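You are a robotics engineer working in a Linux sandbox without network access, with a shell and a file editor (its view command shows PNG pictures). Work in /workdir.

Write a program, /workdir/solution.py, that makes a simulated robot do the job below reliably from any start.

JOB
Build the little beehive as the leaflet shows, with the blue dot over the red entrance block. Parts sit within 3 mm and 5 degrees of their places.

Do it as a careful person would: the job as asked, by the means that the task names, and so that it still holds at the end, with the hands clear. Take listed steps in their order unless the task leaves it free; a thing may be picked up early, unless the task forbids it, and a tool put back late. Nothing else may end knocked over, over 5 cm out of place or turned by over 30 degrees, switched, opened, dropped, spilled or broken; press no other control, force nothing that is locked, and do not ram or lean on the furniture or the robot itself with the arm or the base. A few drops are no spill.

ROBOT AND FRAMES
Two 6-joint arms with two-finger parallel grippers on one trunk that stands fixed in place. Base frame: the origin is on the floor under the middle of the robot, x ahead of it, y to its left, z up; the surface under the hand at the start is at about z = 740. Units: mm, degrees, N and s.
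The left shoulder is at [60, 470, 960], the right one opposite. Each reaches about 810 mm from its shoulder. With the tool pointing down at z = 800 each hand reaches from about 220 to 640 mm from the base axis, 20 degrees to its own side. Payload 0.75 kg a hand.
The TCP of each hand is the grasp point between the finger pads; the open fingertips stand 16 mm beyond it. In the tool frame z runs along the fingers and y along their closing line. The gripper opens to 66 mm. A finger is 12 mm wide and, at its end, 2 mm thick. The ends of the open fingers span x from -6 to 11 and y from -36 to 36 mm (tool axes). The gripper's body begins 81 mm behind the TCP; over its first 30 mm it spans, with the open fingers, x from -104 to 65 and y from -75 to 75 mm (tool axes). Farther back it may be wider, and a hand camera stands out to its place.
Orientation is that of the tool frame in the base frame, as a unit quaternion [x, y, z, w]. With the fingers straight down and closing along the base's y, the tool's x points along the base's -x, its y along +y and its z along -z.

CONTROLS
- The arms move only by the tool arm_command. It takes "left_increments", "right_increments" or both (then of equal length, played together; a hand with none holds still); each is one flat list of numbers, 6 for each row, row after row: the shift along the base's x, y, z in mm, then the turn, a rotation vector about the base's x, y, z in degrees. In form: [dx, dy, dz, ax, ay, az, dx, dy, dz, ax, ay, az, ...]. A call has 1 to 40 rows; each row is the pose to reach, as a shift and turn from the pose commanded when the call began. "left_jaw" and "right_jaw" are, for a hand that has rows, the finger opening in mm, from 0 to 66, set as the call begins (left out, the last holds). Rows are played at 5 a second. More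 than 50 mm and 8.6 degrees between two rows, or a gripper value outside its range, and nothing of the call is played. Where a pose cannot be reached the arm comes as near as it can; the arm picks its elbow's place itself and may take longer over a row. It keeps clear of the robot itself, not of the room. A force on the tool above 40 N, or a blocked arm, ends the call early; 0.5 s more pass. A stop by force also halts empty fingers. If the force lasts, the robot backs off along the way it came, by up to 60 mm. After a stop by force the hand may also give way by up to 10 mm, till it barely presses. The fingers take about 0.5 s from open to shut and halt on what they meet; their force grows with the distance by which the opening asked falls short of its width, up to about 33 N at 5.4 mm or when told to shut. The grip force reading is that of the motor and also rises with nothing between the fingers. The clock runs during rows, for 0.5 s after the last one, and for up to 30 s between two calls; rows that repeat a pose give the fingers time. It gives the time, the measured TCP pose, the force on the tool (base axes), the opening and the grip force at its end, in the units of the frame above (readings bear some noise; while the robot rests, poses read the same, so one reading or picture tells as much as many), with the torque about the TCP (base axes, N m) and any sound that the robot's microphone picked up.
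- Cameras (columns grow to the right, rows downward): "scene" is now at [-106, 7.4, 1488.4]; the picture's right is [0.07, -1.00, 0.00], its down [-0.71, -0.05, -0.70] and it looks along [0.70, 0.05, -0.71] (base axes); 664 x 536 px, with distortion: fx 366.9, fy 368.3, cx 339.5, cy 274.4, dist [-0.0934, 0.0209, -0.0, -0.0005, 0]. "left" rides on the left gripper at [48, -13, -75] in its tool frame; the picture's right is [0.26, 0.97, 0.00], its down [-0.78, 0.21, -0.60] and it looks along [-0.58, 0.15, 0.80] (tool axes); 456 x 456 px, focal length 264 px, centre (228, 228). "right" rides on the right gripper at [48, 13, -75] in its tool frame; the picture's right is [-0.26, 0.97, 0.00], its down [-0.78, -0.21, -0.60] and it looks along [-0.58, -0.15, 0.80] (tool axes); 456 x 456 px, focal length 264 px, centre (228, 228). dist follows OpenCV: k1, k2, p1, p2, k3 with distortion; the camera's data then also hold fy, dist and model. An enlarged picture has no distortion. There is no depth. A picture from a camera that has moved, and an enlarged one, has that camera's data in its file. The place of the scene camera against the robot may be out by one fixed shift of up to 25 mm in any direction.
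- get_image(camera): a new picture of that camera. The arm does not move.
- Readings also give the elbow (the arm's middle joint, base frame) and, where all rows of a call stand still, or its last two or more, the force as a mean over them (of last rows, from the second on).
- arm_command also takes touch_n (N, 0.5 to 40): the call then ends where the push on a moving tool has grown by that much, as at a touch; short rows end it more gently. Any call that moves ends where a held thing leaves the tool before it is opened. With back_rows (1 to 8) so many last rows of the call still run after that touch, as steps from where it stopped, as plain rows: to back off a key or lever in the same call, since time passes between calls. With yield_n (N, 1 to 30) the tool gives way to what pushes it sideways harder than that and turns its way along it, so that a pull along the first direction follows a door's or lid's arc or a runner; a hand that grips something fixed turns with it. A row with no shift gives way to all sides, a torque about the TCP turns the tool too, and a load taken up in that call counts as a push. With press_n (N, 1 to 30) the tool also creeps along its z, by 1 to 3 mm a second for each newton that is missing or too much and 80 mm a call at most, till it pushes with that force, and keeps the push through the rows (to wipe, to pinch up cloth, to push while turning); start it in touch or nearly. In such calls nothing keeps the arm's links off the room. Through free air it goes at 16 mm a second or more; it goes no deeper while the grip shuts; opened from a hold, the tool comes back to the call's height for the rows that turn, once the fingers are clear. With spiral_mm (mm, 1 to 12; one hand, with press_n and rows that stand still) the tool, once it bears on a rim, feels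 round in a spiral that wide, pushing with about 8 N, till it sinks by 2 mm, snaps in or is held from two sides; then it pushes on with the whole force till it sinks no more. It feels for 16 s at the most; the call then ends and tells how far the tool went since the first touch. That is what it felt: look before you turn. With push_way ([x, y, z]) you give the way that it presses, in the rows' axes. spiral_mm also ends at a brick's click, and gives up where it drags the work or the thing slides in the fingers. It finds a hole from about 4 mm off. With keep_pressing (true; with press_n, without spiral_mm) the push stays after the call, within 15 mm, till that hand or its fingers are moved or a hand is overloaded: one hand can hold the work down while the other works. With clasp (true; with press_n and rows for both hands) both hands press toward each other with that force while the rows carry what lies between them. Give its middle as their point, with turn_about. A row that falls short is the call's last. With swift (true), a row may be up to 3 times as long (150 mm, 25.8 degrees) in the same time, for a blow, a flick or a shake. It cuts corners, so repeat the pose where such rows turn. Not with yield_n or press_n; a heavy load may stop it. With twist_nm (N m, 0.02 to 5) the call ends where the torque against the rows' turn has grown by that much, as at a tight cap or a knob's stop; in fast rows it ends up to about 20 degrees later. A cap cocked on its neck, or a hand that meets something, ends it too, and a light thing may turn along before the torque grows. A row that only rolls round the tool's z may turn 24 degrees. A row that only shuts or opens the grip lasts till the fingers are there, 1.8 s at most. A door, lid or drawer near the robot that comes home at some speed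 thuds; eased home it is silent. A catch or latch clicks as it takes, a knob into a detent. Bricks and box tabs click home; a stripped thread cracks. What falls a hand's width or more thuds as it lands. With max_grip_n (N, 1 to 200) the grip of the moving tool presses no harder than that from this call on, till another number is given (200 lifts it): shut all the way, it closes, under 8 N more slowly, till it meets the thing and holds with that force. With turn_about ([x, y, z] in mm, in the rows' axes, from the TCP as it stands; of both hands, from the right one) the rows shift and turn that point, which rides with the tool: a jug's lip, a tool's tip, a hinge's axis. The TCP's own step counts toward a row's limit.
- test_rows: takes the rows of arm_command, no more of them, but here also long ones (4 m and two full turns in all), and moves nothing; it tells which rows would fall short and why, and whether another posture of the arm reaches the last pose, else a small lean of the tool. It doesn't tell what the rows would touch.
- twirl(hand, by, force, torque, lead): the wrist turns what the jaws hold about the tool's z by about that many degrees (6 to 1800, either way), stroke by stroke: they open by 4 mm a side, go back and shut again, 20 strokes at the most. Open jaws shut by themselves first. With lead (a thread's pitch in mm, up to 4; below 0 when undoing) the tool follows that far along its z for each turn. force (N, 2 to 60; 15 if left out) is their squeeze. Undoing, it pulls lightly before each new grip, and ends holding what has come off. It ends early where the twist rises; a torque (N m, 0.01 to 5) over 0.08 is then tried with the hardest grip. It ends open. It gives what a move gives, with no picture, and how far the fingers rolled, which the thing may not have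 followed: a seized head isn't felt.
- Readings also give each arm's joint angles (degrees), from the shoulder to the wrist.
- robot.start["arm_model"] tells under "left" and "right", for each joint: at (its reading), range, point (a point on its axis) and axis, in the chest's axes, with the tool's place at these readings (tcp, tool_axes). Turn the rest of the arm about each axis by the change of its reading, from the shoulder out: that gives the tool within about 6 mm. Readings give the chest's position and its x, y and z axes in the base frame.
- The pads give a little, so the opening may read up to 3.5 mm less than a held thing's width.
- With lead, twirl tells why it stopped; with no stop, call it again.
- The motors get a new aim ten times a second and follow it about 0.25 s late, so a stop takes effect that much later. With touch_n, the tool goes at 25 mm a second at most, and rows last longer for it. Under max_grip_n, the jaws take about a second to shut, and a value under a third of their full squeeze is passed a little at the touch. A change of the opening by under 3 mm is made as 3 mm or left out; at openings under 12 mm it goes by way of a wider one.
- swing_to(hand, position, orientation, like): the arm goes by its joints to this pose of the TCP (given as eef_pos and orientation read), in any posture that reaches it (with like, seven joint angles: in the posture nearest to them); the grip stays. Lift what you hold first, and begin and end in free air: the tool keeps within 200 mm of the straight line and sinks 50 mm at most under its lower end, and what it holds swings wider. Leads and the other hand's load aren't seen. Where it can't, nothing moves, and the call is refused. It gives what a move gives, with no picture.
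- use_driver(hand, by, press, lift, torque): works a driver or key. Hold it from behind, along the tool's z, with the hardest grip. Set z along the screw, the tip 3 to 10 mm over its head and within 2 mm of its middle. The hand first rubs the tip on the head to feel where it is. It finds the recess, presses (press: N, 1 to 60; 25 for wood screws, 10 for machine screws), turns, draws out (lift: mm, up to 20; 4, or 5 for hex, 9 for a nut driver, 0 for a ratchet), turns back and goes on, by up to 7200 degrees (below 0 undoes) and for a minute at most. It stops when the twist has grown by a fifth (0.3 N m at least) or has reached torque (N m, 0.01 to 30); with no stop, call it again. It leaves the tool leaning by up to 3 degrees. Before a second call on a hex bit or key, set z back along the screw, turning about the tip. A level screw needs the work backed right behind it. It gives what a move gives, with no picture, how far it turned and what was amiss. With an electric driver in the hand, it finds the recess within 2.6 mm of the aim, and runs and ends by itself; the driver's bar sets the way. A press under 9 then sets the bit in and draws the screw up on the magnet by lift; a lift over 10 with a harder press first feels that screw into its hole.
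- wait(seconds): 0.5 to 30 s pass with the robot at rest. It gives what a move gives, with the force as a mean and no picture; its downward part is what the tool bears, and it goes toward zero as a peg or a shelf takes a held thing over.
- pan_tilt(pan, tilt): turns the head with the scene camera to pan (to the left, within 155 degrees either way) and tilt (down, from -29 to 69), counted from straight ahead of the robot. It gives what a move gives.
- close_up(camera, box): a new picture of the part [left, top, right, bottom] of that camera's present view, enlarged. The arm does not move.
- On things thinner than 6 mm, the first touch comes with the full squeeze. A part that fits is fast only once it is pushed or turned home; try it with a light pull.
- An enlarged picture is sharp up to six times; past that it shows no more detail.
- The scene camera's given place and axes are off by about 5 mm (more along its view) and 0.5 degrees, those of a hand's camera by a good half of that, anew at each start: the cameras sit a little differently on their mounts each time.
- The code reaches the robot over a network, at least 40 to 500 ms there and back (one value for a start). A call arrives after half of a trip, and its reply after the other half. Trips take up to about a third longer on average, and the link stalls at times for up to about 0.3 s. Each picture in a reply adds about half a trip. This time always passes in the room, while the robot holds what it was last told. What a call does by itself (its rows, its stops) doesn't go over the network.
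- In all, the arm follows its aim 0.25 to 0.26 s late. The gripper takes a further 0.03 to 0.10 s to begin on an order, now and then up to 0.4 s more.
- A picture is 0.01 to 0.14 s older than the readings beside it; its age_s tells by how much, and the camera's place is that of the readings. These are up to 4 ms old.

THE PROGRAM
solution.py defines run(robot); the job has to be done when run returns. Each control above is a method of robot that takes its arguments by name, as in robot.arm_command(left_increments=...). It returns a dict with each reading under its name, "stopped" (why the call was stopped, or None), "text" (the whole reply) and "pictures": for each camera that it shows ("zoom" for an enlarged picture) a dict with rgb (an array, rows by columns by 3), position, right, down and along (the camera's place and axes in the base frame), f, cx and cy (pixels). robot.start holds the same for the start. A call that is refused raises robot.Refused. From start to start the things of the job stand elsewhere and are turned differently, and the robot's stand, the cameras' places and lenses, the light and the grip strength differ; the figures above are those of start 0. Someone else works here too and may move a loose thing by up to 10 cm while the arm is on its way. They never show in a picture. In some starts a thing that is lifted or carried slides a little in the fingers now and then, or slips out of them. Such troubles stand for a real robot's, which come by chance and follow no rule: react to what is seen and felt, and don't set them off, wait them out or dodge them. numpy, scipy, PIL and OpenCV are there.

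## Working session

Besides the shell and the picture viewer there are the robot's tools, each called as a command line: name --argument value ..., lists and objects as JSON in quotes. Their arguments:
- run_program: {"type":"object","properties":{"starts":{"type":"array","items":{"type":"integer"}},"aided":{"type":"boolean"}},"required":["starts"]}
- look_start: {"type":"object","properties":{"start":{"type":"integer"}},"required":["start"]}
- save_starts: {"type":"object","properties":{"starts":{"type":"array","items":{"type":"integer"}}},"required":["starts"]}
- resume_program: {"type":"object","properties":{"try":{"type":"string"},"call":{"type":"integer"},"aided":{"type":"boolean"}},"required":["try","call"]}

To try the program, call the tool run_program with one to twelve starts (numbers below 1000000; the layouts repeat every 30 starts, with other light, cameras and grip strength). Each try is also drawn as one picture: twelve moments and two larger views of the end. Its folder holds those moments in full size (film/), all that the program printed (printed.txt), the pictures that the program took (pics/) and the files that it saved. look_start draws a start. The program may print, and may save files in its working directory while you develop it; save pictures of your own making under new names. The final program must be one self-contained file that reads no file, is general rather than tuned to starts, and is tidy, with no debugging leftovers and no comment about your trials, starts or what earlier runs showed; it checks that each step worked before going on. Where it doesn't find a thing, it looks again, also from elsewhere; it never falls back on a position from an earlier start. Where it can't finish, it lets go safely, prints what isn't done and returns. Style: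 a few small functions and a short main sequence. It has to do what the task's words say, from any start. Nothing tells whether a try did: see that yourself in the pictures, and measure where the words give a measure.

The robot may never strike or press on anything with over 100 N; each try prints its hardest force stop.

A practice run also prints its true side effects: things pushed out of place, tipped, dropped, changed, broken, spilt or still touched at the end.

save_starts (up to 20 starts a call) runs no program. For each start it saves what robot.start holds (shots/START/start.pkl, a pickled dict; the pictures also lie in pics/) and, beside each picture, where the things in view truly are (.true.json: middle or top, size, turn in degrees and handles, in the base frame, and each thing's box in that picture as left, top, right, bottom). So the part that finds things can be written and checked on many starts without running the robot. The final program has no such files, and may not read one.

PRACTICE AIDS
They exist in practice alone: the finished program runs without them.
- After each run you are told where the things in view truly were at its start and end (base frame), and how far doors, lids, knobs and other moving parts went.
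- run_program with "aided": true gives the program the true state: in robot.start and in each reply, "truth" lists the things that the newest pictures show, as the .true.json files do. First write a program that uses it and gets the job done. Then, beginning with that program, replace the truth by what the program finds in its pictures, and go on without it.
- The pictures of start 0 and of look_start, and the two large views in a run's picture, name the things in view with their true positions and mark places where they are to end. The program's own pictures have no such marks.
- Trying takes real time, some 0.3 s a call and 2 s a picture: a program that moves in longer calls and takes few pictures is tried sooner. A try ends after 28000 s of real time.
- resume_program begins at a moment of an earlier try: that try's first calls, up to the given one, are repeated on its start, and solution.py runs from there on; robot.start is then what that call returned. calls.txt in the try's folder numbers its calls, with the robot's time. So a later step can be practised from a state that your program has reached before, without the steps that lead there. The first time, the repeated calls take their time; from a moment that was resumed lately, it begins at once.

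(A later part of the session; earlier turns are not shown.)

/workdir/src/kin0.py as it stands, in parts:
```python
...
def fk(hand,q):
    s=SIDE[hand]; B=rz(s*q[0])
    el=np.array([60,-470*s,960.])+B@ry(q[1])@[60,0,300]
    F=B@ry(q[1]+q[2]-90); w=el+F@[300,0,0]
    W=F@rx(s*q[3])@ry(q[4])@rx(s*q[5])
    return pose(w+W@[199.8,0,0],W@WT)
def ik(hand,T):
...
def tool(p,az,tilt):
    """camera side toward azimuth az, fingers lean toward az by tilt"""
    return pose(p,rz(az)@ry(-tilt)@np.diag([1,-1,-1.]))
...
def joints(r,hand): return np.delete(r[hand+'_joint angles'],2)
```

View /workdir/pics/a.png

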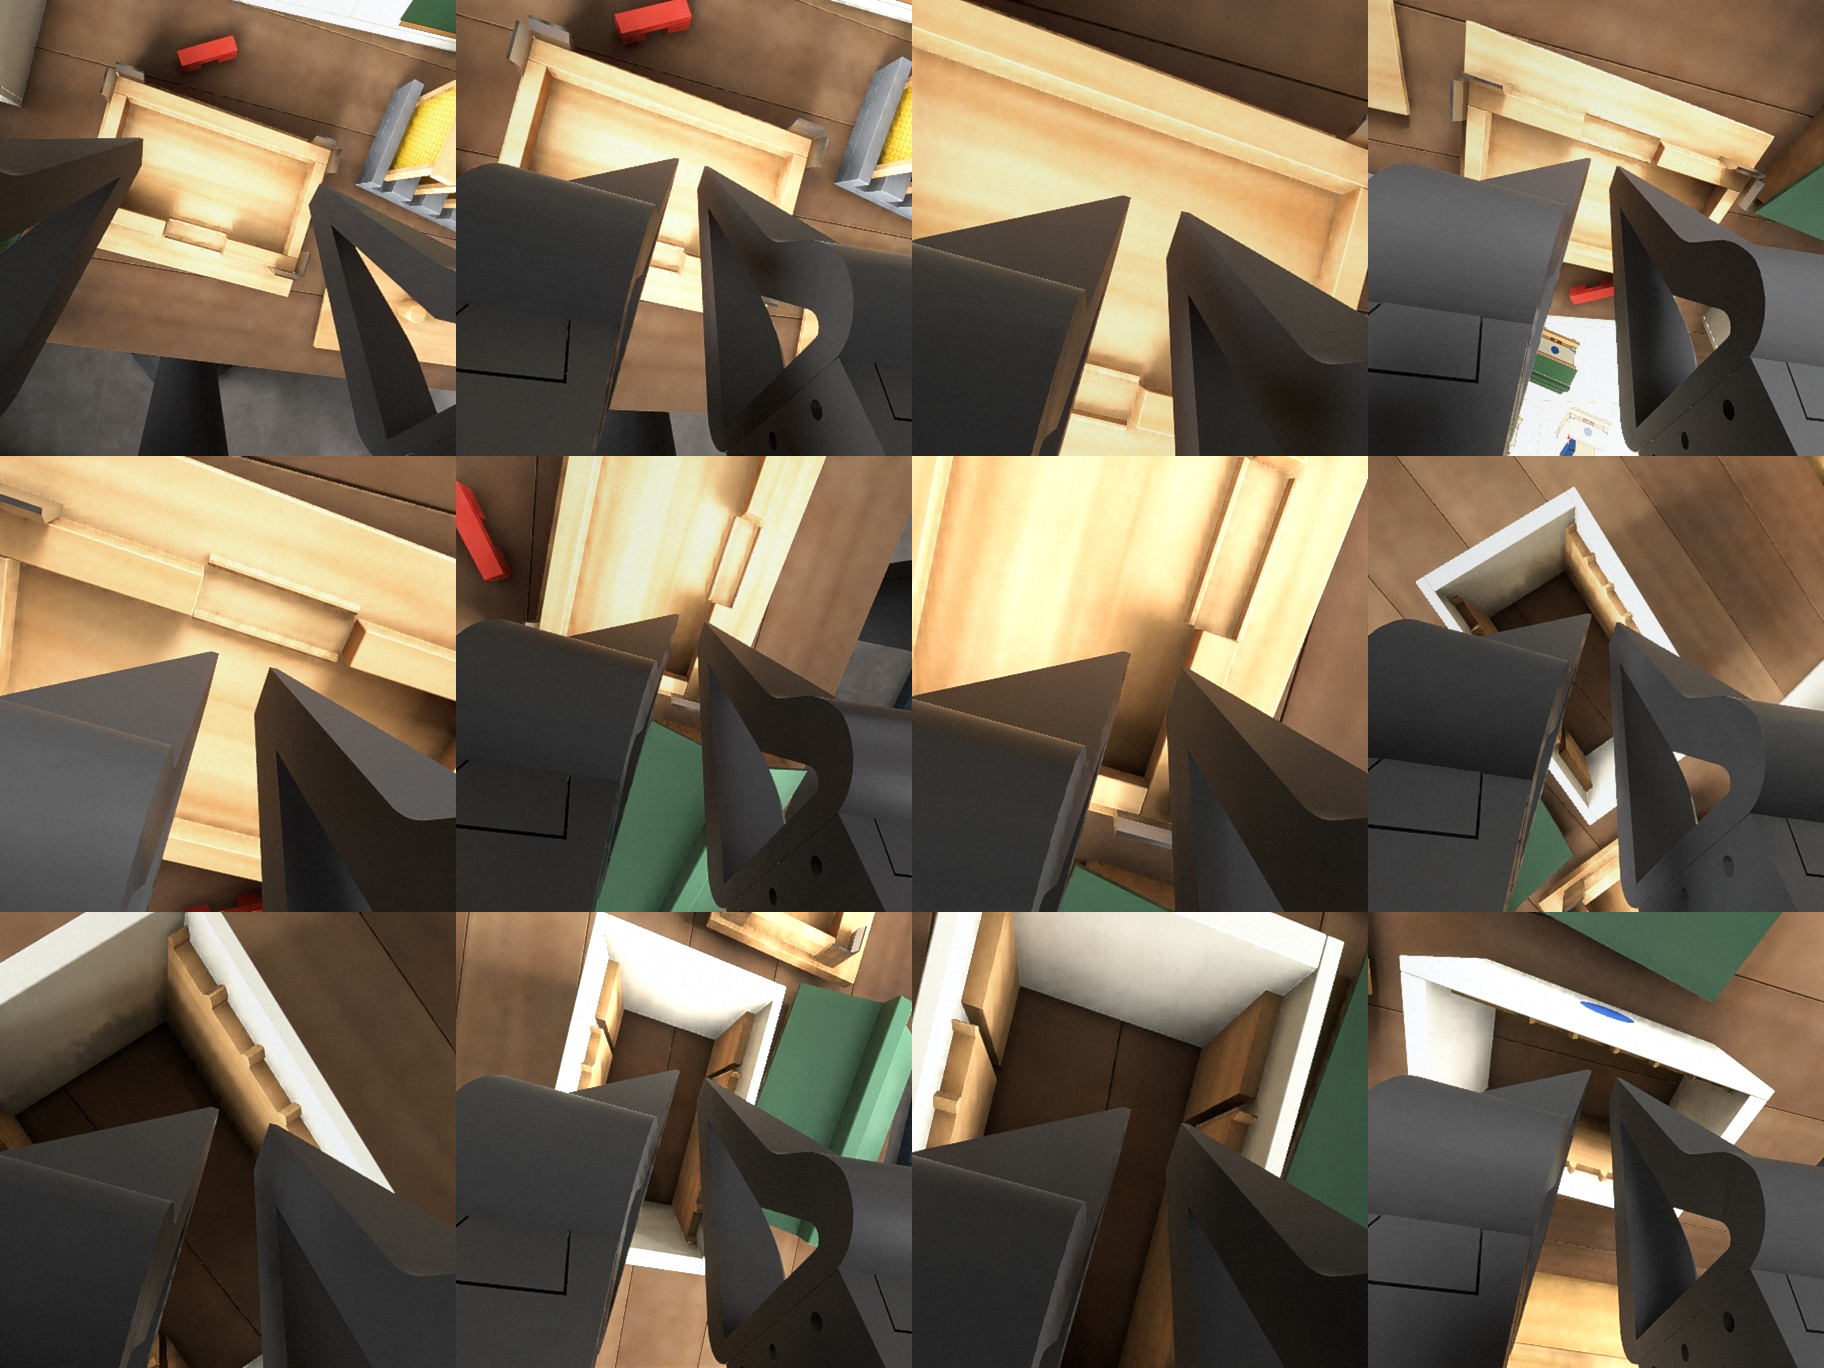

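View /workdir/pics/b.png

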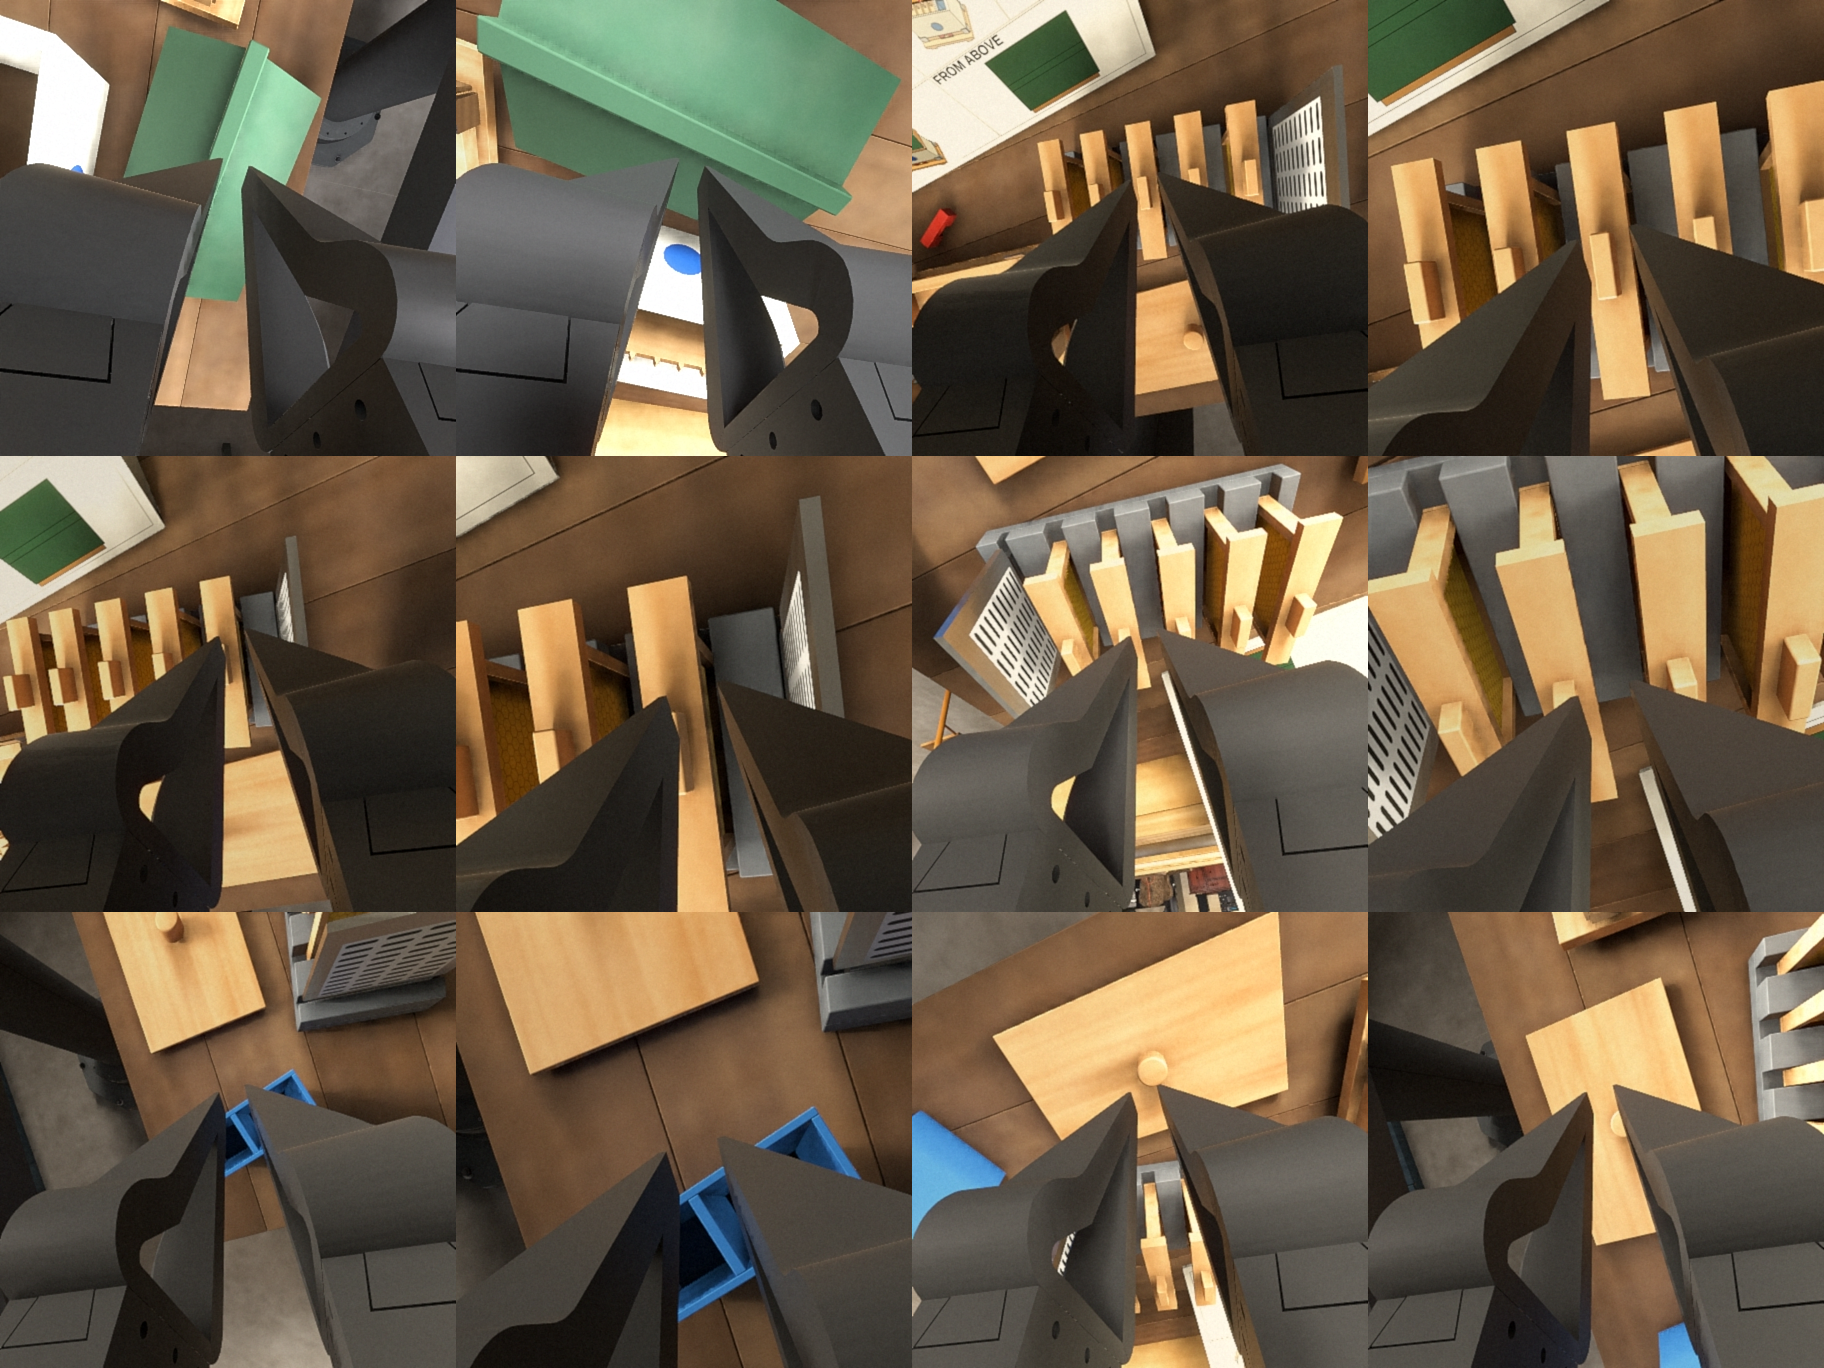

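```bash
cd /workdir; cat > src/exp0.py <<'E'
import pickle,time
class Log:
    def __init__(s,robot): s.robot=robot; s.last=robot.start; s.n=0; s.log=[]; s.cmd={}; s.add('start',{},robot.start)
    def add(s,name,kw,r):
        s.log.append((s.n,name,kw,r,{h:q.copy() for h,q in s.cmd.items()}))
        if 'left_eef_pos' in r: s.last=r
    def save(s): pickle.dump(s.log,open('log.pkl','wb'))
    def __call__(s,name,**kw):
        r=getattr(s.robot,name)(**kw); s.n+=1; s.add(name,kw,r); return r
def swing(L,hand,T):
    q=ik(hand,T); L.cmd[hand]=q
    return L('swing_to',hand=hand,position=[float(x) for x in T[:3,3]],orientation=[float(x) for x in Rotation.from_matrix(T[:3,:3]).as_quat()],like=[float(x) for x in np.insert(q,2,0)])
def gotoq(L,hand,q1,**kw):
    q0=L.cmd[hand]; T0=fk(hand,q0); T=fk(hand,q1)
    n=int(max(np.abs(q1-q0).sum()/7,np.linalg.norm(T[:3,3]-T0[:3,3])/25))+1
    Q=[q0+(q1-q0)*(k+1)/n for k in range(n)]
    for i in range(0,n,38):
        rows=[]
        for q in Q[i:i+38]:
            p=fk(hand,q); rows+=list(p[:3,3]-T0[:3,3])+list(Rotation.from_matrix(p[:3,:3]@T0[:3,:3].T).as_rotvec(degrees=True))
        T0=p; L.cmd[hand]=q
        r=L('arm_command',**{hand+'_increments':[float(x) for x in rows+rows[-6:]]},**kw)
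    return r
def goto(L,hand,T,**kw):
    q=ik(hand,T)
    if q is None or abs(q[5])>170 or q[4]>120: print('skip',T[:3,3]); return None
    return gotoq(L,hand,q,**kw)
def proj(p,X):
    d=np.array(X)-p['position']; z=d@p['along']; return p['cx']+p['f']*(d@p['right'])/z, p['cy']+p['f']*(d@p['down'])/z, p['f']/z
def zoom(L,cam,p,X,size):
    u,v,s=proj(p,X); h=size*s/2; H,W=p['rgb'].shape[:2]; w=h*W/H
    u=np.clip(u,w,W-w); v=np.clip(v,h,H-h)
    return L('close_up',camera=cam,box=[int(u-w),int(v-h),int(u+w),int(v+h)])
E
cat > src/e2.py <<'E'
def run(robot):
    L=Log(robot)
    try: main(L)
    finally: L.save()
def main(L):
    swing(L,'right',tool([300,-500,1080],180,0)); swing(L,'left',tool([300,500,1080],180,0))
    L('pan_tilt',pan=6,tilt=52)
    r=L('get_image',camera='scene'); p=r['pictures']['scene']; th={t['name'].split()[-1]:t for t in r['truth']}
    for n,s in (('floor',230),('box',230),('roof',240),('rack',280),('board',200),('feeder',170),('block',120)):
        if n in th: zoom(L,'scene',p,np.array(th[n]['centre'])+[0,0,40*(n=='rack')],s)
    c=np.array(th['floor']['centre']); 
    for T in (tool(c+[-40,40,190],-10,25),):
        q=ik('left',T); gotoq(L,'left',q)
        for k,a in enumerate([1,2,3,4,5,6,5,4,3,2,1,0,-1,-2,-3,-4,-5,-6,-5,-4,-3,-2,-1,0,1,2]):
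            gotoq(L,'left',q+a*np.array([.4,.4,-.4,.8,.8,.8]))
            if k%2: L('get_image',camera='left')
        L('wait',seconds=3); L('wait',seconds=10); L('get_image',camera='left')
    def look(hand,X,az,t,d):
        T=tool(X,az,t); T[:3,3]+=T[:3,:3]@[48-d*-0.35*0+0,0,-75]*-1+T[:3,:3]@np.array([0.4,0,-0.92])*d
        if goto(L,hand,T):
            L('get_image',camera=hand); L('close_up',camera=hand,box=[114,50,342,278])
    for az,t in ((0,50),(-70,50),(-130,20),(150,-10)): look('left',c,az,t,300)
    c=np.array(th['box']['centre'])+[0,0,30]
    for az,t in ((40,40),(-60,40),(-110,25),(150,-10),(90,20)): look('left',c,az,t,280)
    c=np.array(th['roof']['centre'])
    for az,t in ((-80,60),(90,30)): look('left',c,az,t,330)
    goto(L,'left',tool([300,500,1080],180,0))
    c=np.array(th['rack']['centre'])+[0,0,50]
    for az,t in ((70,70),(-10,50)): look('right',c,az,t,300)
    c=np.array(th['feeder']['centre'])+[0,0,30]
    for az,t in ((70,30),(180,0)): look('right',c,az,t,240)
    c=np.array(th['board']['centre'])
    for az,t in ((80,60),): look('right',c,az,t,300)
    goto(L,'right',tool([330,-300,1000],180,0))
    for j in (66,45,25,0):
        gotoq(L,'right',L.cmd['right'],right_jaw=j); L('wait',seconds=1); L('get_image',camera='right')
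E
cat src/kin0.py src/exp0.py src/e2.py > solution.py
```

```text
(no output)
```

run_program --starts '[2,5,12]' --aided true

```text
start 2: the program crashed; ended at 174 s after 85 calls; force stops 0; side effects: none; picture: runs/006_start2/film.png
truly, at the start (base frame, mm): hive floor middle [473.0, 167.0, 766.0], turned -6.0 degrees; entrance block middle [327.0, 277.0, 748.0], turned -84.0 degrees; hive box middle [594.0, 389.0, 795.0], turned -93.0 degrees; queen screen middle [531.0, -176.0, 813.0], turned -98.0 degrees; bee feeder middle [486.0, -375.0, 797.0], turned -113.0 degrees; comb frame middle [558.0, 26.0, 803.0], turned -98.0 degrees; comb frame middle [553.0, -14.0, 803.0], turned -98.0 degrees; comb frame middle [547.0, -53.0, 803.0], turned -98.0 degrees; comb frame middle [542.0, -93.0, 803.0], turned -98.0 degrees; comb frame middle [537.0, -133.0, 803.0], turned -98.0 degrees; cover board middle [356.0, -70.0, 754.0], turned -95.0 degrees; hive roof middle [407.0, 462.0, 778.0], turned -89.0 degrees; comb rack middle [545.0, -73.0, 755.0], turned -98.0 degrees; beehive leaflet middle [739.0, 26.0, 873.0], turned -97.0 degrees
truly, at the end (base frame, mm): hive floor middle [473.0, 167.0, 766.0], turned -6.0 degrees; entrance block middle [327.0, 277.0, 748.0], turned -84.0 degrees; hive box middle [594.0, 389.0, 795.0], turned -93.0 degrees; queen screen middle [531.0, -176.0, 813.0], turned -98.0 degrees; bee feeder middle [486.0, -375.0, 797.0], turned -113.0 degrees; comb frame middle [558.0, 26.0, 803.0], turned -98.0 degrees; comb frame middle [553.0, -14.0, 803.0], turned -98.0 degrees; comb frame middle [547.0, -53.0, 803.0], turned -98.0 degrees; comb frame middle [542.0, -93.0, 803.0], turned -98.0 degrees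; comb frame middle [537.0, -133.0, 803.0], turned -98.0 degrees; cover board middle [356.0, -70.0, 754.0], turned -95.0 degrees; hive roof middle [407.0, 462.0, 778.0], turned -89.0 degrees
skip [ 600.55529358  407.0105211  1017.53937066]
skip [ 594.          386.68744956 1018.47716173]
Traceback (most recent call last):
  File "solution.py", line 68, in run
    try: main(L)
         ~~~~^^^
  File "solution.py", line 93, in main
    c=np.array(th['rack']['centre'])+[0,0,50]
               ~~^^^^^^^^
KeyError: 'rack'

start 5: the program crashed; ended at 161 s after 91 calls; force stops 0; side effects: none; picture: runs/006_start5/film.png
truly, at the start (base frame, mm): hive floor middle [409.0, 118.0, 766.0], turned 84.0 degrees; entrance block middle [272.0, 53.0, 748.0], turned 73.0 degrees; hive box middle [478.0, 408.0, 795.0], turned -85.0 degrees; queen screen middle [536.0, -274.0, 813.0], turned -84.0 degrees; bee feeder middle [418.0, -360.0, 797.0], turned -12.0 degrees; comb frame middle [514.0, -71.0, 803.0], turned -84.0 degrees; comb frame middle [518.0, -111.0, 803.0], turned -84.0 degrees; comb frame middle [522.0, -151.0, 803.0], turned -84.0 degrees; comb frame middle [527.0, -190.0, 803.0], turned -84.0 degrees; comb frame middle [531.0, -230.0, 803.0], turned -84.0 degrees; cover board middle [367.0, -156.0, 754.0], turned -80.0 degrees; hive roof middle [276.0, 383.0, 778.0], turned -82.0 degrees; comb rack middle [524.0, -171.0, 755.0], turned -84.0 degrees; beehive leaflet middle [727.0, 129.0, 873.0], turned -81.0 degrees
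truly, at the end (base frame, mm): hive floor middle [409.0, 118.0, 766.0], turned 84.0 degrees; entrance block middle [272.0, 53.0, 748.0], turned 73.0 degrees; hive box middle [478.0, 408.0, 795.0], turned -85.0 degrees; queen screen middle [536.0, -274.0, 813.0], turned -84.0 degrees; bee feeder middle [418.0, -360.0, 797.0], turned -12.0 degrees; comb frame middle [514.0, -71.0, 803.0], turned -84.0 degrees; comb frame middle [518.0, -111.0, 803.0], turned -84.0 degrees; comb frame middle [522.0, -151.0, 803.0], turned -84.0 degrees; comb frame middle [527.0, -190.0, 803.0], turned -84.0 degrees; comb frame middle [531.0, -230.0, 803.0], turned -84.0 degrees; cover board middle [367.0, -156.0, 754.0], turned -80.0 degrees; hive roof middle [276.0, 383.0, 778.0], turned -82.0 degrees
Traceback (most recent call last):
  File "solution.py", line 68, in run
    try: main(L)
         ~~~~^^^
  File "solution.py", line 93, in main
    c=np.array(th['rack']['centre'])+[0,0,50]
               ~~^^^^^^^^
KeyError: 'rack'

start 12: the program crashed; ended at 148 s after 91 calls; force stops 0; side effects: none; picture: runs/006_start12/film.png
truly, at the start (base frame, mm): hive floor middle [386.0, 86.0, 766.0], turned -85.0 degrees; entrance block middle [564.0, 147.0, 748.0], turned -72.0 degrees; hive box middle [493.0, 389.0, 795.0], turned -80.0 degrees; queen screen middle [479.0, -269.0, 813.0], turned -87.0 degrees; bee feeder middle [436.0, -429.0, 797.0], turned 103.0 degrees; comb frame middle [467.0, -65.0, 803.0], turned -87.0 degrees; comb frame middle [469.0, -105.0, 803.0], turned -87.0 degrees; comb frame middle [472.0, -145.0, 803.0], turned -87.0 degrees; comb frame middle [474.0, -185.0, 803.0], turned -87.0 degrees; comb frame middle [477.0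, -225.0, 803.0], turned -87.0 degrees; cover board middle [312.0, -172.0, 754.0], turned -90.0 degrees; hive roof middle [298.0, 385.0, 778.0], turned -94.0 degrees; comb rack middle [473.0, -165.0, 755.0], turned -87.0 degrees; beehive leaflet middle [741.0, 45.0, 873.0], turned -87.0 degrees
truly, at the end (base frame, mm): hive floor middle [386.0, 86.0, 766.0], turned -85.0 degrees; entrance block middle [564.0, 147.0, 748.0], turned -72.0 degrees; hive box middle [493.0, 389.0, 795.0], turned -80.0 degrees; queen screen middle [479.0, -269.0, 813.0], turned -87.0 degrees; bee feeder middle [436.0, -429.0, 797.0], turned 103.0 degrees; comb frame middle [467.0, -65.0, 803.0], turned -87.0 degrees; comb frame middle [469.0, -105.0, 803.0], turned -87.0 degrees; comb frame middle [472.0, -145.0, 803.0], turned -87.0 degrees; comb frame middle [474.0, -185.0, 803.0], turned -87.0 degrees; comb frame middle [477.0, -225.0, 803.0], turned -87.0 degrees; cover board middle [312.0, -172.0, 754.0], turned -90.0 degrees; hive roof middle [298.0, 385.0, 778.0], turned -94.0 degrees
Traceback (most recent call last):
  File "solution.py", line 68, in run
    try: main(L)
         ~~~~^^^
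  File "solution.py", line 93, in main
    c=np.array(th['rack']['centre'])+[0,0,50]
               ~~^^^^^^^^
KeyError: 'rack'
```

```bash
cd /workdir; ls -d runs/*; df -h . | tail -1
```

```text
runs/002_start1
runs/004_start0
runs/005_start0
runs/006_start12
runs/006_start2
runs/006_start5
/dev/vda        252G  1.7G   80G   2% /
```

```bash
cd /workdir; cat > an1.py <<'E'
import sys,pickle; sys.path.insert(0,'src')
from kin0 import *
np.set_printoptions(precision=2,suppress=True,linewidth=170)
for s in (2,5,12):
    L=pickle.load(open(f'runs/006_start{s}/log.pkl','rb'))
    print(s)
    k=0
    for n,name,kw,r,cmd in L:
        if 'left_eef_pos' in r and 'left' in cmd and name in('arm_command','wait','swing_to'):
            k+=1
            if s==2 or k%3==0: print(n,name[:4],cmd['left'],cmd['left']-joints(r,'left'),r['left_contact_force'])
E
python3 an1.py
```

```text
2
2 swin [ -7.13 -22.14 108.45  -0.    93.69  -7.13] [-0.43 -0.74 -0.15  0.2   0.19 -0.43] [5.8, -0.7, 2.9]
11 arm_ [  38.2     6.83  103.61  -16.07   49.98 -133.59] [ 0.2  -0.47 -0.59  0.03 -0.52 -0.19] [-6.4, 5.4, -1.3]
12 arm_ [  40.59    8.36  103.36  -16.91   47.67 -140.25] [ 0.39 -0.64 -0.54 -0.21 -0.53 -0.25] [-6.0, 5.6, -0.9]
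13 arm_ [  40.99    8.76  102.96  -16.11   48.47 -139.45] [ 0.29 -0.64 -0.74  0.19 -0.03  0.15] [-5.4, 6.1, -1.6]
14 arm_ [  41.39    9.16  102.56  -15.31   49.27 -138.65] [ 0.29 -0.64 -0.64  0.09 -0.23  0.45] [-5.9, 6.1, -1.8]
16 arm_ [  41.79    9.56  102.16  -14.51   50.07 -137.85] [ 0.39 -0.44 -0.84  0.09  0.17  0.25] [-5.2, 5.8, -0.7]
17 arm_ [  42.19    9.96  101.76  -13.71   50.87 -137.05] [ 0.29 -0.54 -0.84  0.29  0.07  0.25] [-5.6, 5.7, -1.3]
19 arm_ [  42.59   10.36  101.36  -12.91   51.67 -136.25] [ 0.39 -0.34 -0.94 -0.21  0.07  0.35] [-5.7, 6.1, -1.2]
20 arm_ [  42.99   10.76  100.96  -12.11   52.47 -135.45] [ 0.29 -0.44 -0.84  0.09 -0.03  0.35] [-5.4, 5.6, -1.4]
22 arm_ [  42.59   10.36  101.36  -12.91   51.67 -136.25] [-0.11 -0.84 -0.44 -0.11  0.07 -0.25] [1.1, -2.0, 1.0]
23 arm_ [  42.19    9.96  101.76  -13.71   50.87 -137.05] [-0.31 -1.24 -0.04 -0.11 -0.33 -0.35] [2.3, -3.3, 0.6]
25 arm_ [  41.79    9.56  102.16  -14.51   50.07 -137.85] [-0.31 -1.64  0.06 -0.21 -0.23 -0.15] [6.4, -5.4, -0.6]
26 arm_ [  41.39    9.16  102.56  -15.31   49.27 -138.65] [-0.41 -1.74  0.16 -0.11 -0.43 -0.45] [5.5, -5.6, -0.9]
28 arm_ [  40.99    8.76  102.96  -16.11   48.47 -139.45] [-0.41 -1.64  0.06 -0.01 -0.33 -0.45] [6.4, -7.5, -1.1]
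29 arm_ [  40.59    8.36  103.36  -16.91   47.67 -140.25] [-0.31 -1.54 -0.24 -0.11 -0.13 -0.25] [6.5, -5.3, -1.0]
31 arm_ [  40.19    7.96  103.76  -17.71   46.87 -141.05] [-0.41 -1.34 -0.44 -0.11 -0.03 -0.35] [6.2, -6.7, -0.9]
32 arm_ [  39.79    7.56  104.16  -18.51   46.07 -141.85] [-0.31 -1.54 -0.24 -0.11 -0.03 -0.35] [6.5, -5.9, -0.4]
34 arm_ [  39.39    7.16  104.56  -19.31   45.27 -142.65] [-0.31 -1.54 -0.14 -0.31  0.07 -0.15] [6.8, -7.1, -0.7]
35 arm_ [  38.99    6.76  104.96  -20.11   44.47 -143.45] [-0.41 -1.64 -0.04  0.09 -0.33 -0.65] [6.3, -6.6, -1.0]
37 arm_ [  38.59    6.36  105.36  -20.91   43.67 -144.25] [-0.41 -1.44 -0.34 -0.01 -0.03 -0.55] [6.0, -6.3, -0.7]
38 arm_ [  38.19    5.96  105.76  -21.71   42.87 -145.05] [-0.51 -1.44 -0.14  0.09 -0.33 -0.55] [6.7, -5.6, -0.5]
40 arm_ [  38.59    6.36  105.36  -20.91   43.67 -144.25] [-0.01 -1.04 -0.64  0.19  0.37  0.35] [2.7, -1.9, -0.8]
41 arm_ [  38.99    6.76  104.96  -20.11   44.47 -143.45] [ 0.39 -0.64 -1.04 -0.11  0.17  0.65] [-1.3, 2.8, -1.9]
43 arm_ [  39.39    7.16  104.56  -19.31   45.27 -142.65] [ 0.29 -0.24 -0.94 -0.01 -0.13  0.55] [-6.8, 5.0, -1.7]
44 arm_ [  39.79    7.56  104.16  -18.51   46.07 -141.85] [ 0.19 -0.34 -1.04 -0.01  0.07  0.15] [-5.5, 6.5, -0.8]
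46 arm_ [  40.19    7.96  103.76  -17.71   46.87 -141.05] [ 0.19 -0.34 -0.94 -0.11  0.07  0.45] [-4.0, 4.7, -0.9]
47 arm_ [  40.59    8.36  103.36  -16.91   47.67 -140.25] [ 0.09 -0.34 -0.94  0.39 -0.13  0.05] [-3.9, 5.2, 0.0]
49 arm_ [  40.99    8.76  102.96  -16.11   48.47 -139.45] [ 0.19 -0.24 -1.04  0.29  0.17 -0.15] [-5.7, 5.5, -0.7]
50 arm_ [  41.39    9.16  102.56  -15.31   49.27 -138.65] [-0.01 -0.44 -0.94  0.39 -0.03 -0.15] [-5.8, 6.2, -1.3]
52 wait [  41.39    9.16  102.56  -15.31   49.27 -138.65] [-0.01 -0.44 -0.94  0.39 -0.03 -0.15] [-5.4, 5.5, -1.3]
53 wait [  41.39    9.16  102.56  -15.31   49.27 -138.65] [-0.01 -0.44 -0.94  0.39 -0.03 -0.15] [-5.2, 6.2, -1.7]
55 arm_ [ 63.32   6.51 118.58 -64.38  49.39 -74.39] [ 0.22 -1.39 -0.02 -0.48 -0.01  0.41] [4.1, -6.8, -1.6]
58 arm_ [ 22.09   5.25 120.31  36.58  47.2   41.67] [-0.31 -1.55  0.11  0.58 -0.3   0.07] [6.3, -2.5, -2.2]
59 arm_ [ 10.15   4.88 120.81  65.81  46.57  75.27] [-0.05 -1.42  0.01  0.51 -0.23  0.57] [6.4, -1.7, -2.7]
62 arm_ [28.63 35.05 55.7  19.62 93.17 79.05] [ 0.23 -0.55 -1.1  -0.08  0.37  0.35] [-12.0, 6.5, -2.8]
65 arm_ [ 38.62   6.07 104.16  -1.72  59.89   9.36] [ 0.22 -1.43 -0.34 -0.12 -0.01 -0.24] [8.1, -5.8, 0.2]
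68 arm_ [ 28.43  16.83  86.81 -40.95  65.78 -97.7 ] [-0.17 -0.47 -1.09 -0.45  0.08 -0.5 ] [-7.8, 3.3, -2.4]
71 arm_ [-3.93 18.19 84.76 25.29 67.94 58.73] [-0.13 -0.61 -0.74  0.29 -0.06  0.63] [-7.1, -0.5, -1.0]
72 arm_ [-11.6   18.51  84.27  40.98  68.45  95.78] [-0.2  -0.69 -0.73  0.18 -0.15  0.38] [-4.4, -1.3, -0.3]
75 arm_ [  2.21  13.04  86.22   4.88  71.94 -28.95] [ 0.31 -1.76  0.02 -0.12 -0.06 -0.15] [9.8, 0.5, -0.2]
78 arm_ [-47.47  22.23  97.78  44.62 101.89  44.61] [-0.37 -0.57  0.18  0.52  0.29  0.41] [0.9, 0.5, 1.0]
81 arm_ [ 18.12   6.01  97.43 -22.07  91.48 -55.96] [ 0.12 -1.59 -0.77 -0.27  0.08 -0.46] [0.8, -0.1, -3.7]
82 arm_ [ 23.3    4.73  97.4  -27.34  90.65 -63.9 ] [ 0.1  -1.47 -0.7  -0.24 -0.15 -0.4 ] [-0.2, 0.7, -4.0]
85 arm_ [ -7.13 -22.14 108.45   0.    93.69  -7.13] [-0.33 -0.94 -0.05  0.    0.09  0.37] [6.5, 0.3, 3.4]
5
12 arm_ [  52.78    6.92  105.32  -21.69   50.95 -125.94] [ 0.28 -0.48 -0.88 -0.19 -0.05 -0.44] [-3.8, 6.4, -1.1]
16 arm_ [  53.98    8.12  104.12  -19.29   53.35 -123.54] [ 0.18 -0.58 -0.88  0.31  0.05  0.36] [-3.6, 6.6, -1.5]
20 arm_ [  55.18    9.32  102.92  -16.89   55.75 -121.14] [ 0.18 -0.58 -0.58  0.31 -0.15  0.16] [-1.6, 4.1, 1.5]
25 arm_ [  53.98    8.12  104.12  -19.29   53.35 -123.54] [-0.32 -1.68  0.22 -0.19 -0.35 -0.24] [4.8, -8.5, -0.2]
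29 arm_ [  52.78    6.92  105.32  -21.69   50.95 -125.94] [-0.32 -1.48 -0.08 -0.09 -0.25 -0.04] [5.2, -8.2, -0.3]
34 arm_ [  51.58    5.72  106.52  -24.09   48.55 -128.34] [-0.32 -1.48 -0.08 -0.19 -0.15 -0.34] [3.1, -5.8, -1.3]
38 arm_ [  50.38    4.52  107.72  -26.49   46.15 -130.74] [-0.42 -1.68  0.02  0.11 -0.15 -0.34] [5.5, -6.9, 0.0]
43 arm_ [  51.58    5.72  106.52  -24.09   48.55 -128.34] [ 0.28 -0.48 -0.98  0.41 -0.05 -0.04] [-3.9, 6.0, -1.0]
47 arm_ [  52.78    6.92  105.32  -21.69   50.95 -125.94] [ 0.28 -0.38 -0.88  0.41  0.05  0.26] [-4.2, 6.2, -0.1]
52 wait [  53.58    7.72  104.52  -20.09   52.55 -124.34] [ 0.38 -0.58 -0.68 -0.09  0.05  0.46] [-2.7, 4.0, -0.3]
58 arm_ [ 39.59   1.25 125.18  29.2   43.95  30.17] [-0.31 -1.45  0.18  0.4  -0.35  0.07] [4.5, -4.6, -2.9]
65 arm_ [ 51.1    4.16 106.66  -4.14  59.9   22.89] [ 0.3  -1.44 -0.14 -0.04 -0.1  -0.51] [5.5, -7.2, -0.1]
72 arm_ [-18.74  -0.89 110.74  42.92  67.78  85.2 ] [-0.24 -0.49 -0.86  0.22 -0.02  0.6 ] [-7.1, -3.1, -1.2]
81 arm_ [ 17.61  15.85  79.11 -19.03  91.24 -71.77] [ 0.41 -0.55 -0.69 -0.33 -0.06 -0.17] [-9.8, 3.3, -2.9]
88 arm_ [ 46.61  -6.87 111.16 -20.29  97.96 -42.24] [ 0.31 -1.07 -0.84  0.01  0.16 -0.44] [0.5, -1.2, -2.9]
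12
12 arm_ [  58.37    9.25  102.13  -23.07   53.71 -120.29] [ 0.37 -0.45 -0.97 -0.17  0.11 -0.09] [-2.6, 5.8, 0.8]
16 arm_ [  59.57   10.45  100.93  -20.67   56.11 -117.89] [ 0.37 -0.45 -0.97  0.03 -0.09  0.41] [-3.1, 7.3, -0.4]
20 arm_ [  60.77   11.65   99.73  -18.27   58.51 -115.49] [ 0.47 -0.65 -0.67  0.23 -0.19  0.21] [-2.8, 7.4, -0.5]
25 arm_ [  59.57   10.45  100.93  -20.67   56.11 -117.89] [-0.23 -1.55 -0.27 -0.07  0.21 -0.29] [4.5, -9.0, -0.5]
29 arm_ [  58.37    9.25  102.13  -23.07   53.71 -120.29] [-0.43 -1.65  0.03 -0.27 -0.19 -0.09] [4.3, -8.0, -1.3]
34 arm_ [  57.17    8.05  103.33  -25.47   51.31 -122.69] [-0.23 -1.45 -0.17 -0.47  0.11  0.01] [4.3, -7.2, -0.9]
38 arm_ [  55.97    6.85  104.53  -27.87   48.91 -125.09] [-0.23 -1.55  0.03 -0.27 -0.29  0.11] [4.8, -7.7, -1.5]
43 arm_ [  57.17    8.05  103.33  -25.47   51.31 -122.69] [ 0.47 -0.35 -1.07  0.03  0.21  0.21] [-3.5, 7.2, -1.2]
47 arm_ [  58.37    9.25  102.13  -23.07   53.71 -120.29] [ 0.37 -0.65 -0.87 -0.07  0.01  0.21] [-4.1, 6.8, -1.6]
52 wait [  59.17   10.05  101.33  -21.47   55.31 -118.69] [ 0.47 -0.25 -1.17  0.03  0.31  0.21] [-4.0, 7.4, -1.1]
58 arm_ [ 48.19   2.53 123.15  27.    42.33  27.14] [-0.31 -1.47  0.05  0.1  -0.17  0.44] [4.7, -5.7, -2.7]
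65 arm_ [ 56.93   6.34 103.81  -5.16  61.02  29.08] [ 0.43 -1.56  0.01 -0.16  0.12 -0.02] [6.3, -7.4, -0.6]
72 arm_ [-14.96   0.68 108.83  42.97  65.6   88.28] [-0.66 -1.22 -0.07  0.37  0.2   0.08] [6.1, 0.7, -0.6]
81 arm_ [ 19.3   20.04  72.84 -18.87  93.77 -70.85] [ 0.3  -0.56 -0.86 -0.17  0.07 -0.25] [-10.8, 3.5, -3.3]
88 arm_ [ 43.58  -4.28 108.29 -21.41  97.16 -45.11] [ 0.48 -0.98 -0.91 -0.31  0.16 -0.01] [0.2, 0.6, -4.7]
```

```bash
cd /workdir
ls runs/006_start5/pics | grep png | tr '\n' ' '; python3 - <<'E'
import pickle,numpy as np
from PIL import Image
L=pickle.load(open('runs/006_start5/log.pkl','rb'))
P=[(n,c,p) for n,name,kw,r,cmd in L for c,p in r['pictures'].items()]
print([(n,c) for n,c,p in P])
sel=[p['rgb'] for n,c,p in P if n>=55][:12]
im=np.vstack([np.hstack(sel[i:i+4]) for i in (0,4,8)]); Image.fromarray(im).save('pics/a.png')
E
```

```text
000_left.png 000_right.png 000_scene.png 004_scene.png 005_zoom.png 006_zoom.png 007_zoom.png 008_zoom.png 009_zoom.png 010_zoom.png 016_left.png 020_left.png 023_left.png 027_left.png 030_left.png 034_left.png 037_left.png 041_left.png 044_left.png 047_left.png 051_left.png 054_left.png 058_left.png 063_left.png 066_left.png 067_zoom.png 071_left.png 072_zoom.png 075_left.png 076_zoom.png 079_left.png 080_zoom.png 083_left.png 084_zoom.png 088_left.png 089_zoom.png 092_left.png 093_zoom.png 096_left.png 097_zoom.png 099_left.png 100_zoom.png 104_left.png 105_zoom.png 108_left.png 109_zoom.png [(0, 'scene'), (0, 'right'), (0, 'left'), (4, 'scene'), (5, 'zoom'), (6, 'zoom'), (7, 'zoom'), (8, 'zoom'), (9, 'zoom'), (10, 'zoom'), (15, 'left'), (18, 'left'), (21, 'left'), (24, 'left'), (27, 'left'), (30, 'left'), (33, 'left'), (36, 'left'), (39, 'left'), (42, 'left'), (45, 'left'), (48, 'left'), (51, 'left'), (54, 'left'),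 (56, 'left'), (57, 'zoom'), (60, 'left'), (61, 'zoom'), (63, 'left'), (64, 'zoom'), (66, 'left'), (67, 'zoom'), (69, 'left'), (70, 'zoom'), (73, 'left'), (74, 'zoom'), (76, 'left'), (77, 'zoom'), (79, 'left'), (80, 'zoom'), (82, 'left'), (83, 'zoom'), (86, 'left'), (87, 'zoom'), (89, 'left'), (90, 'zoom')]
```

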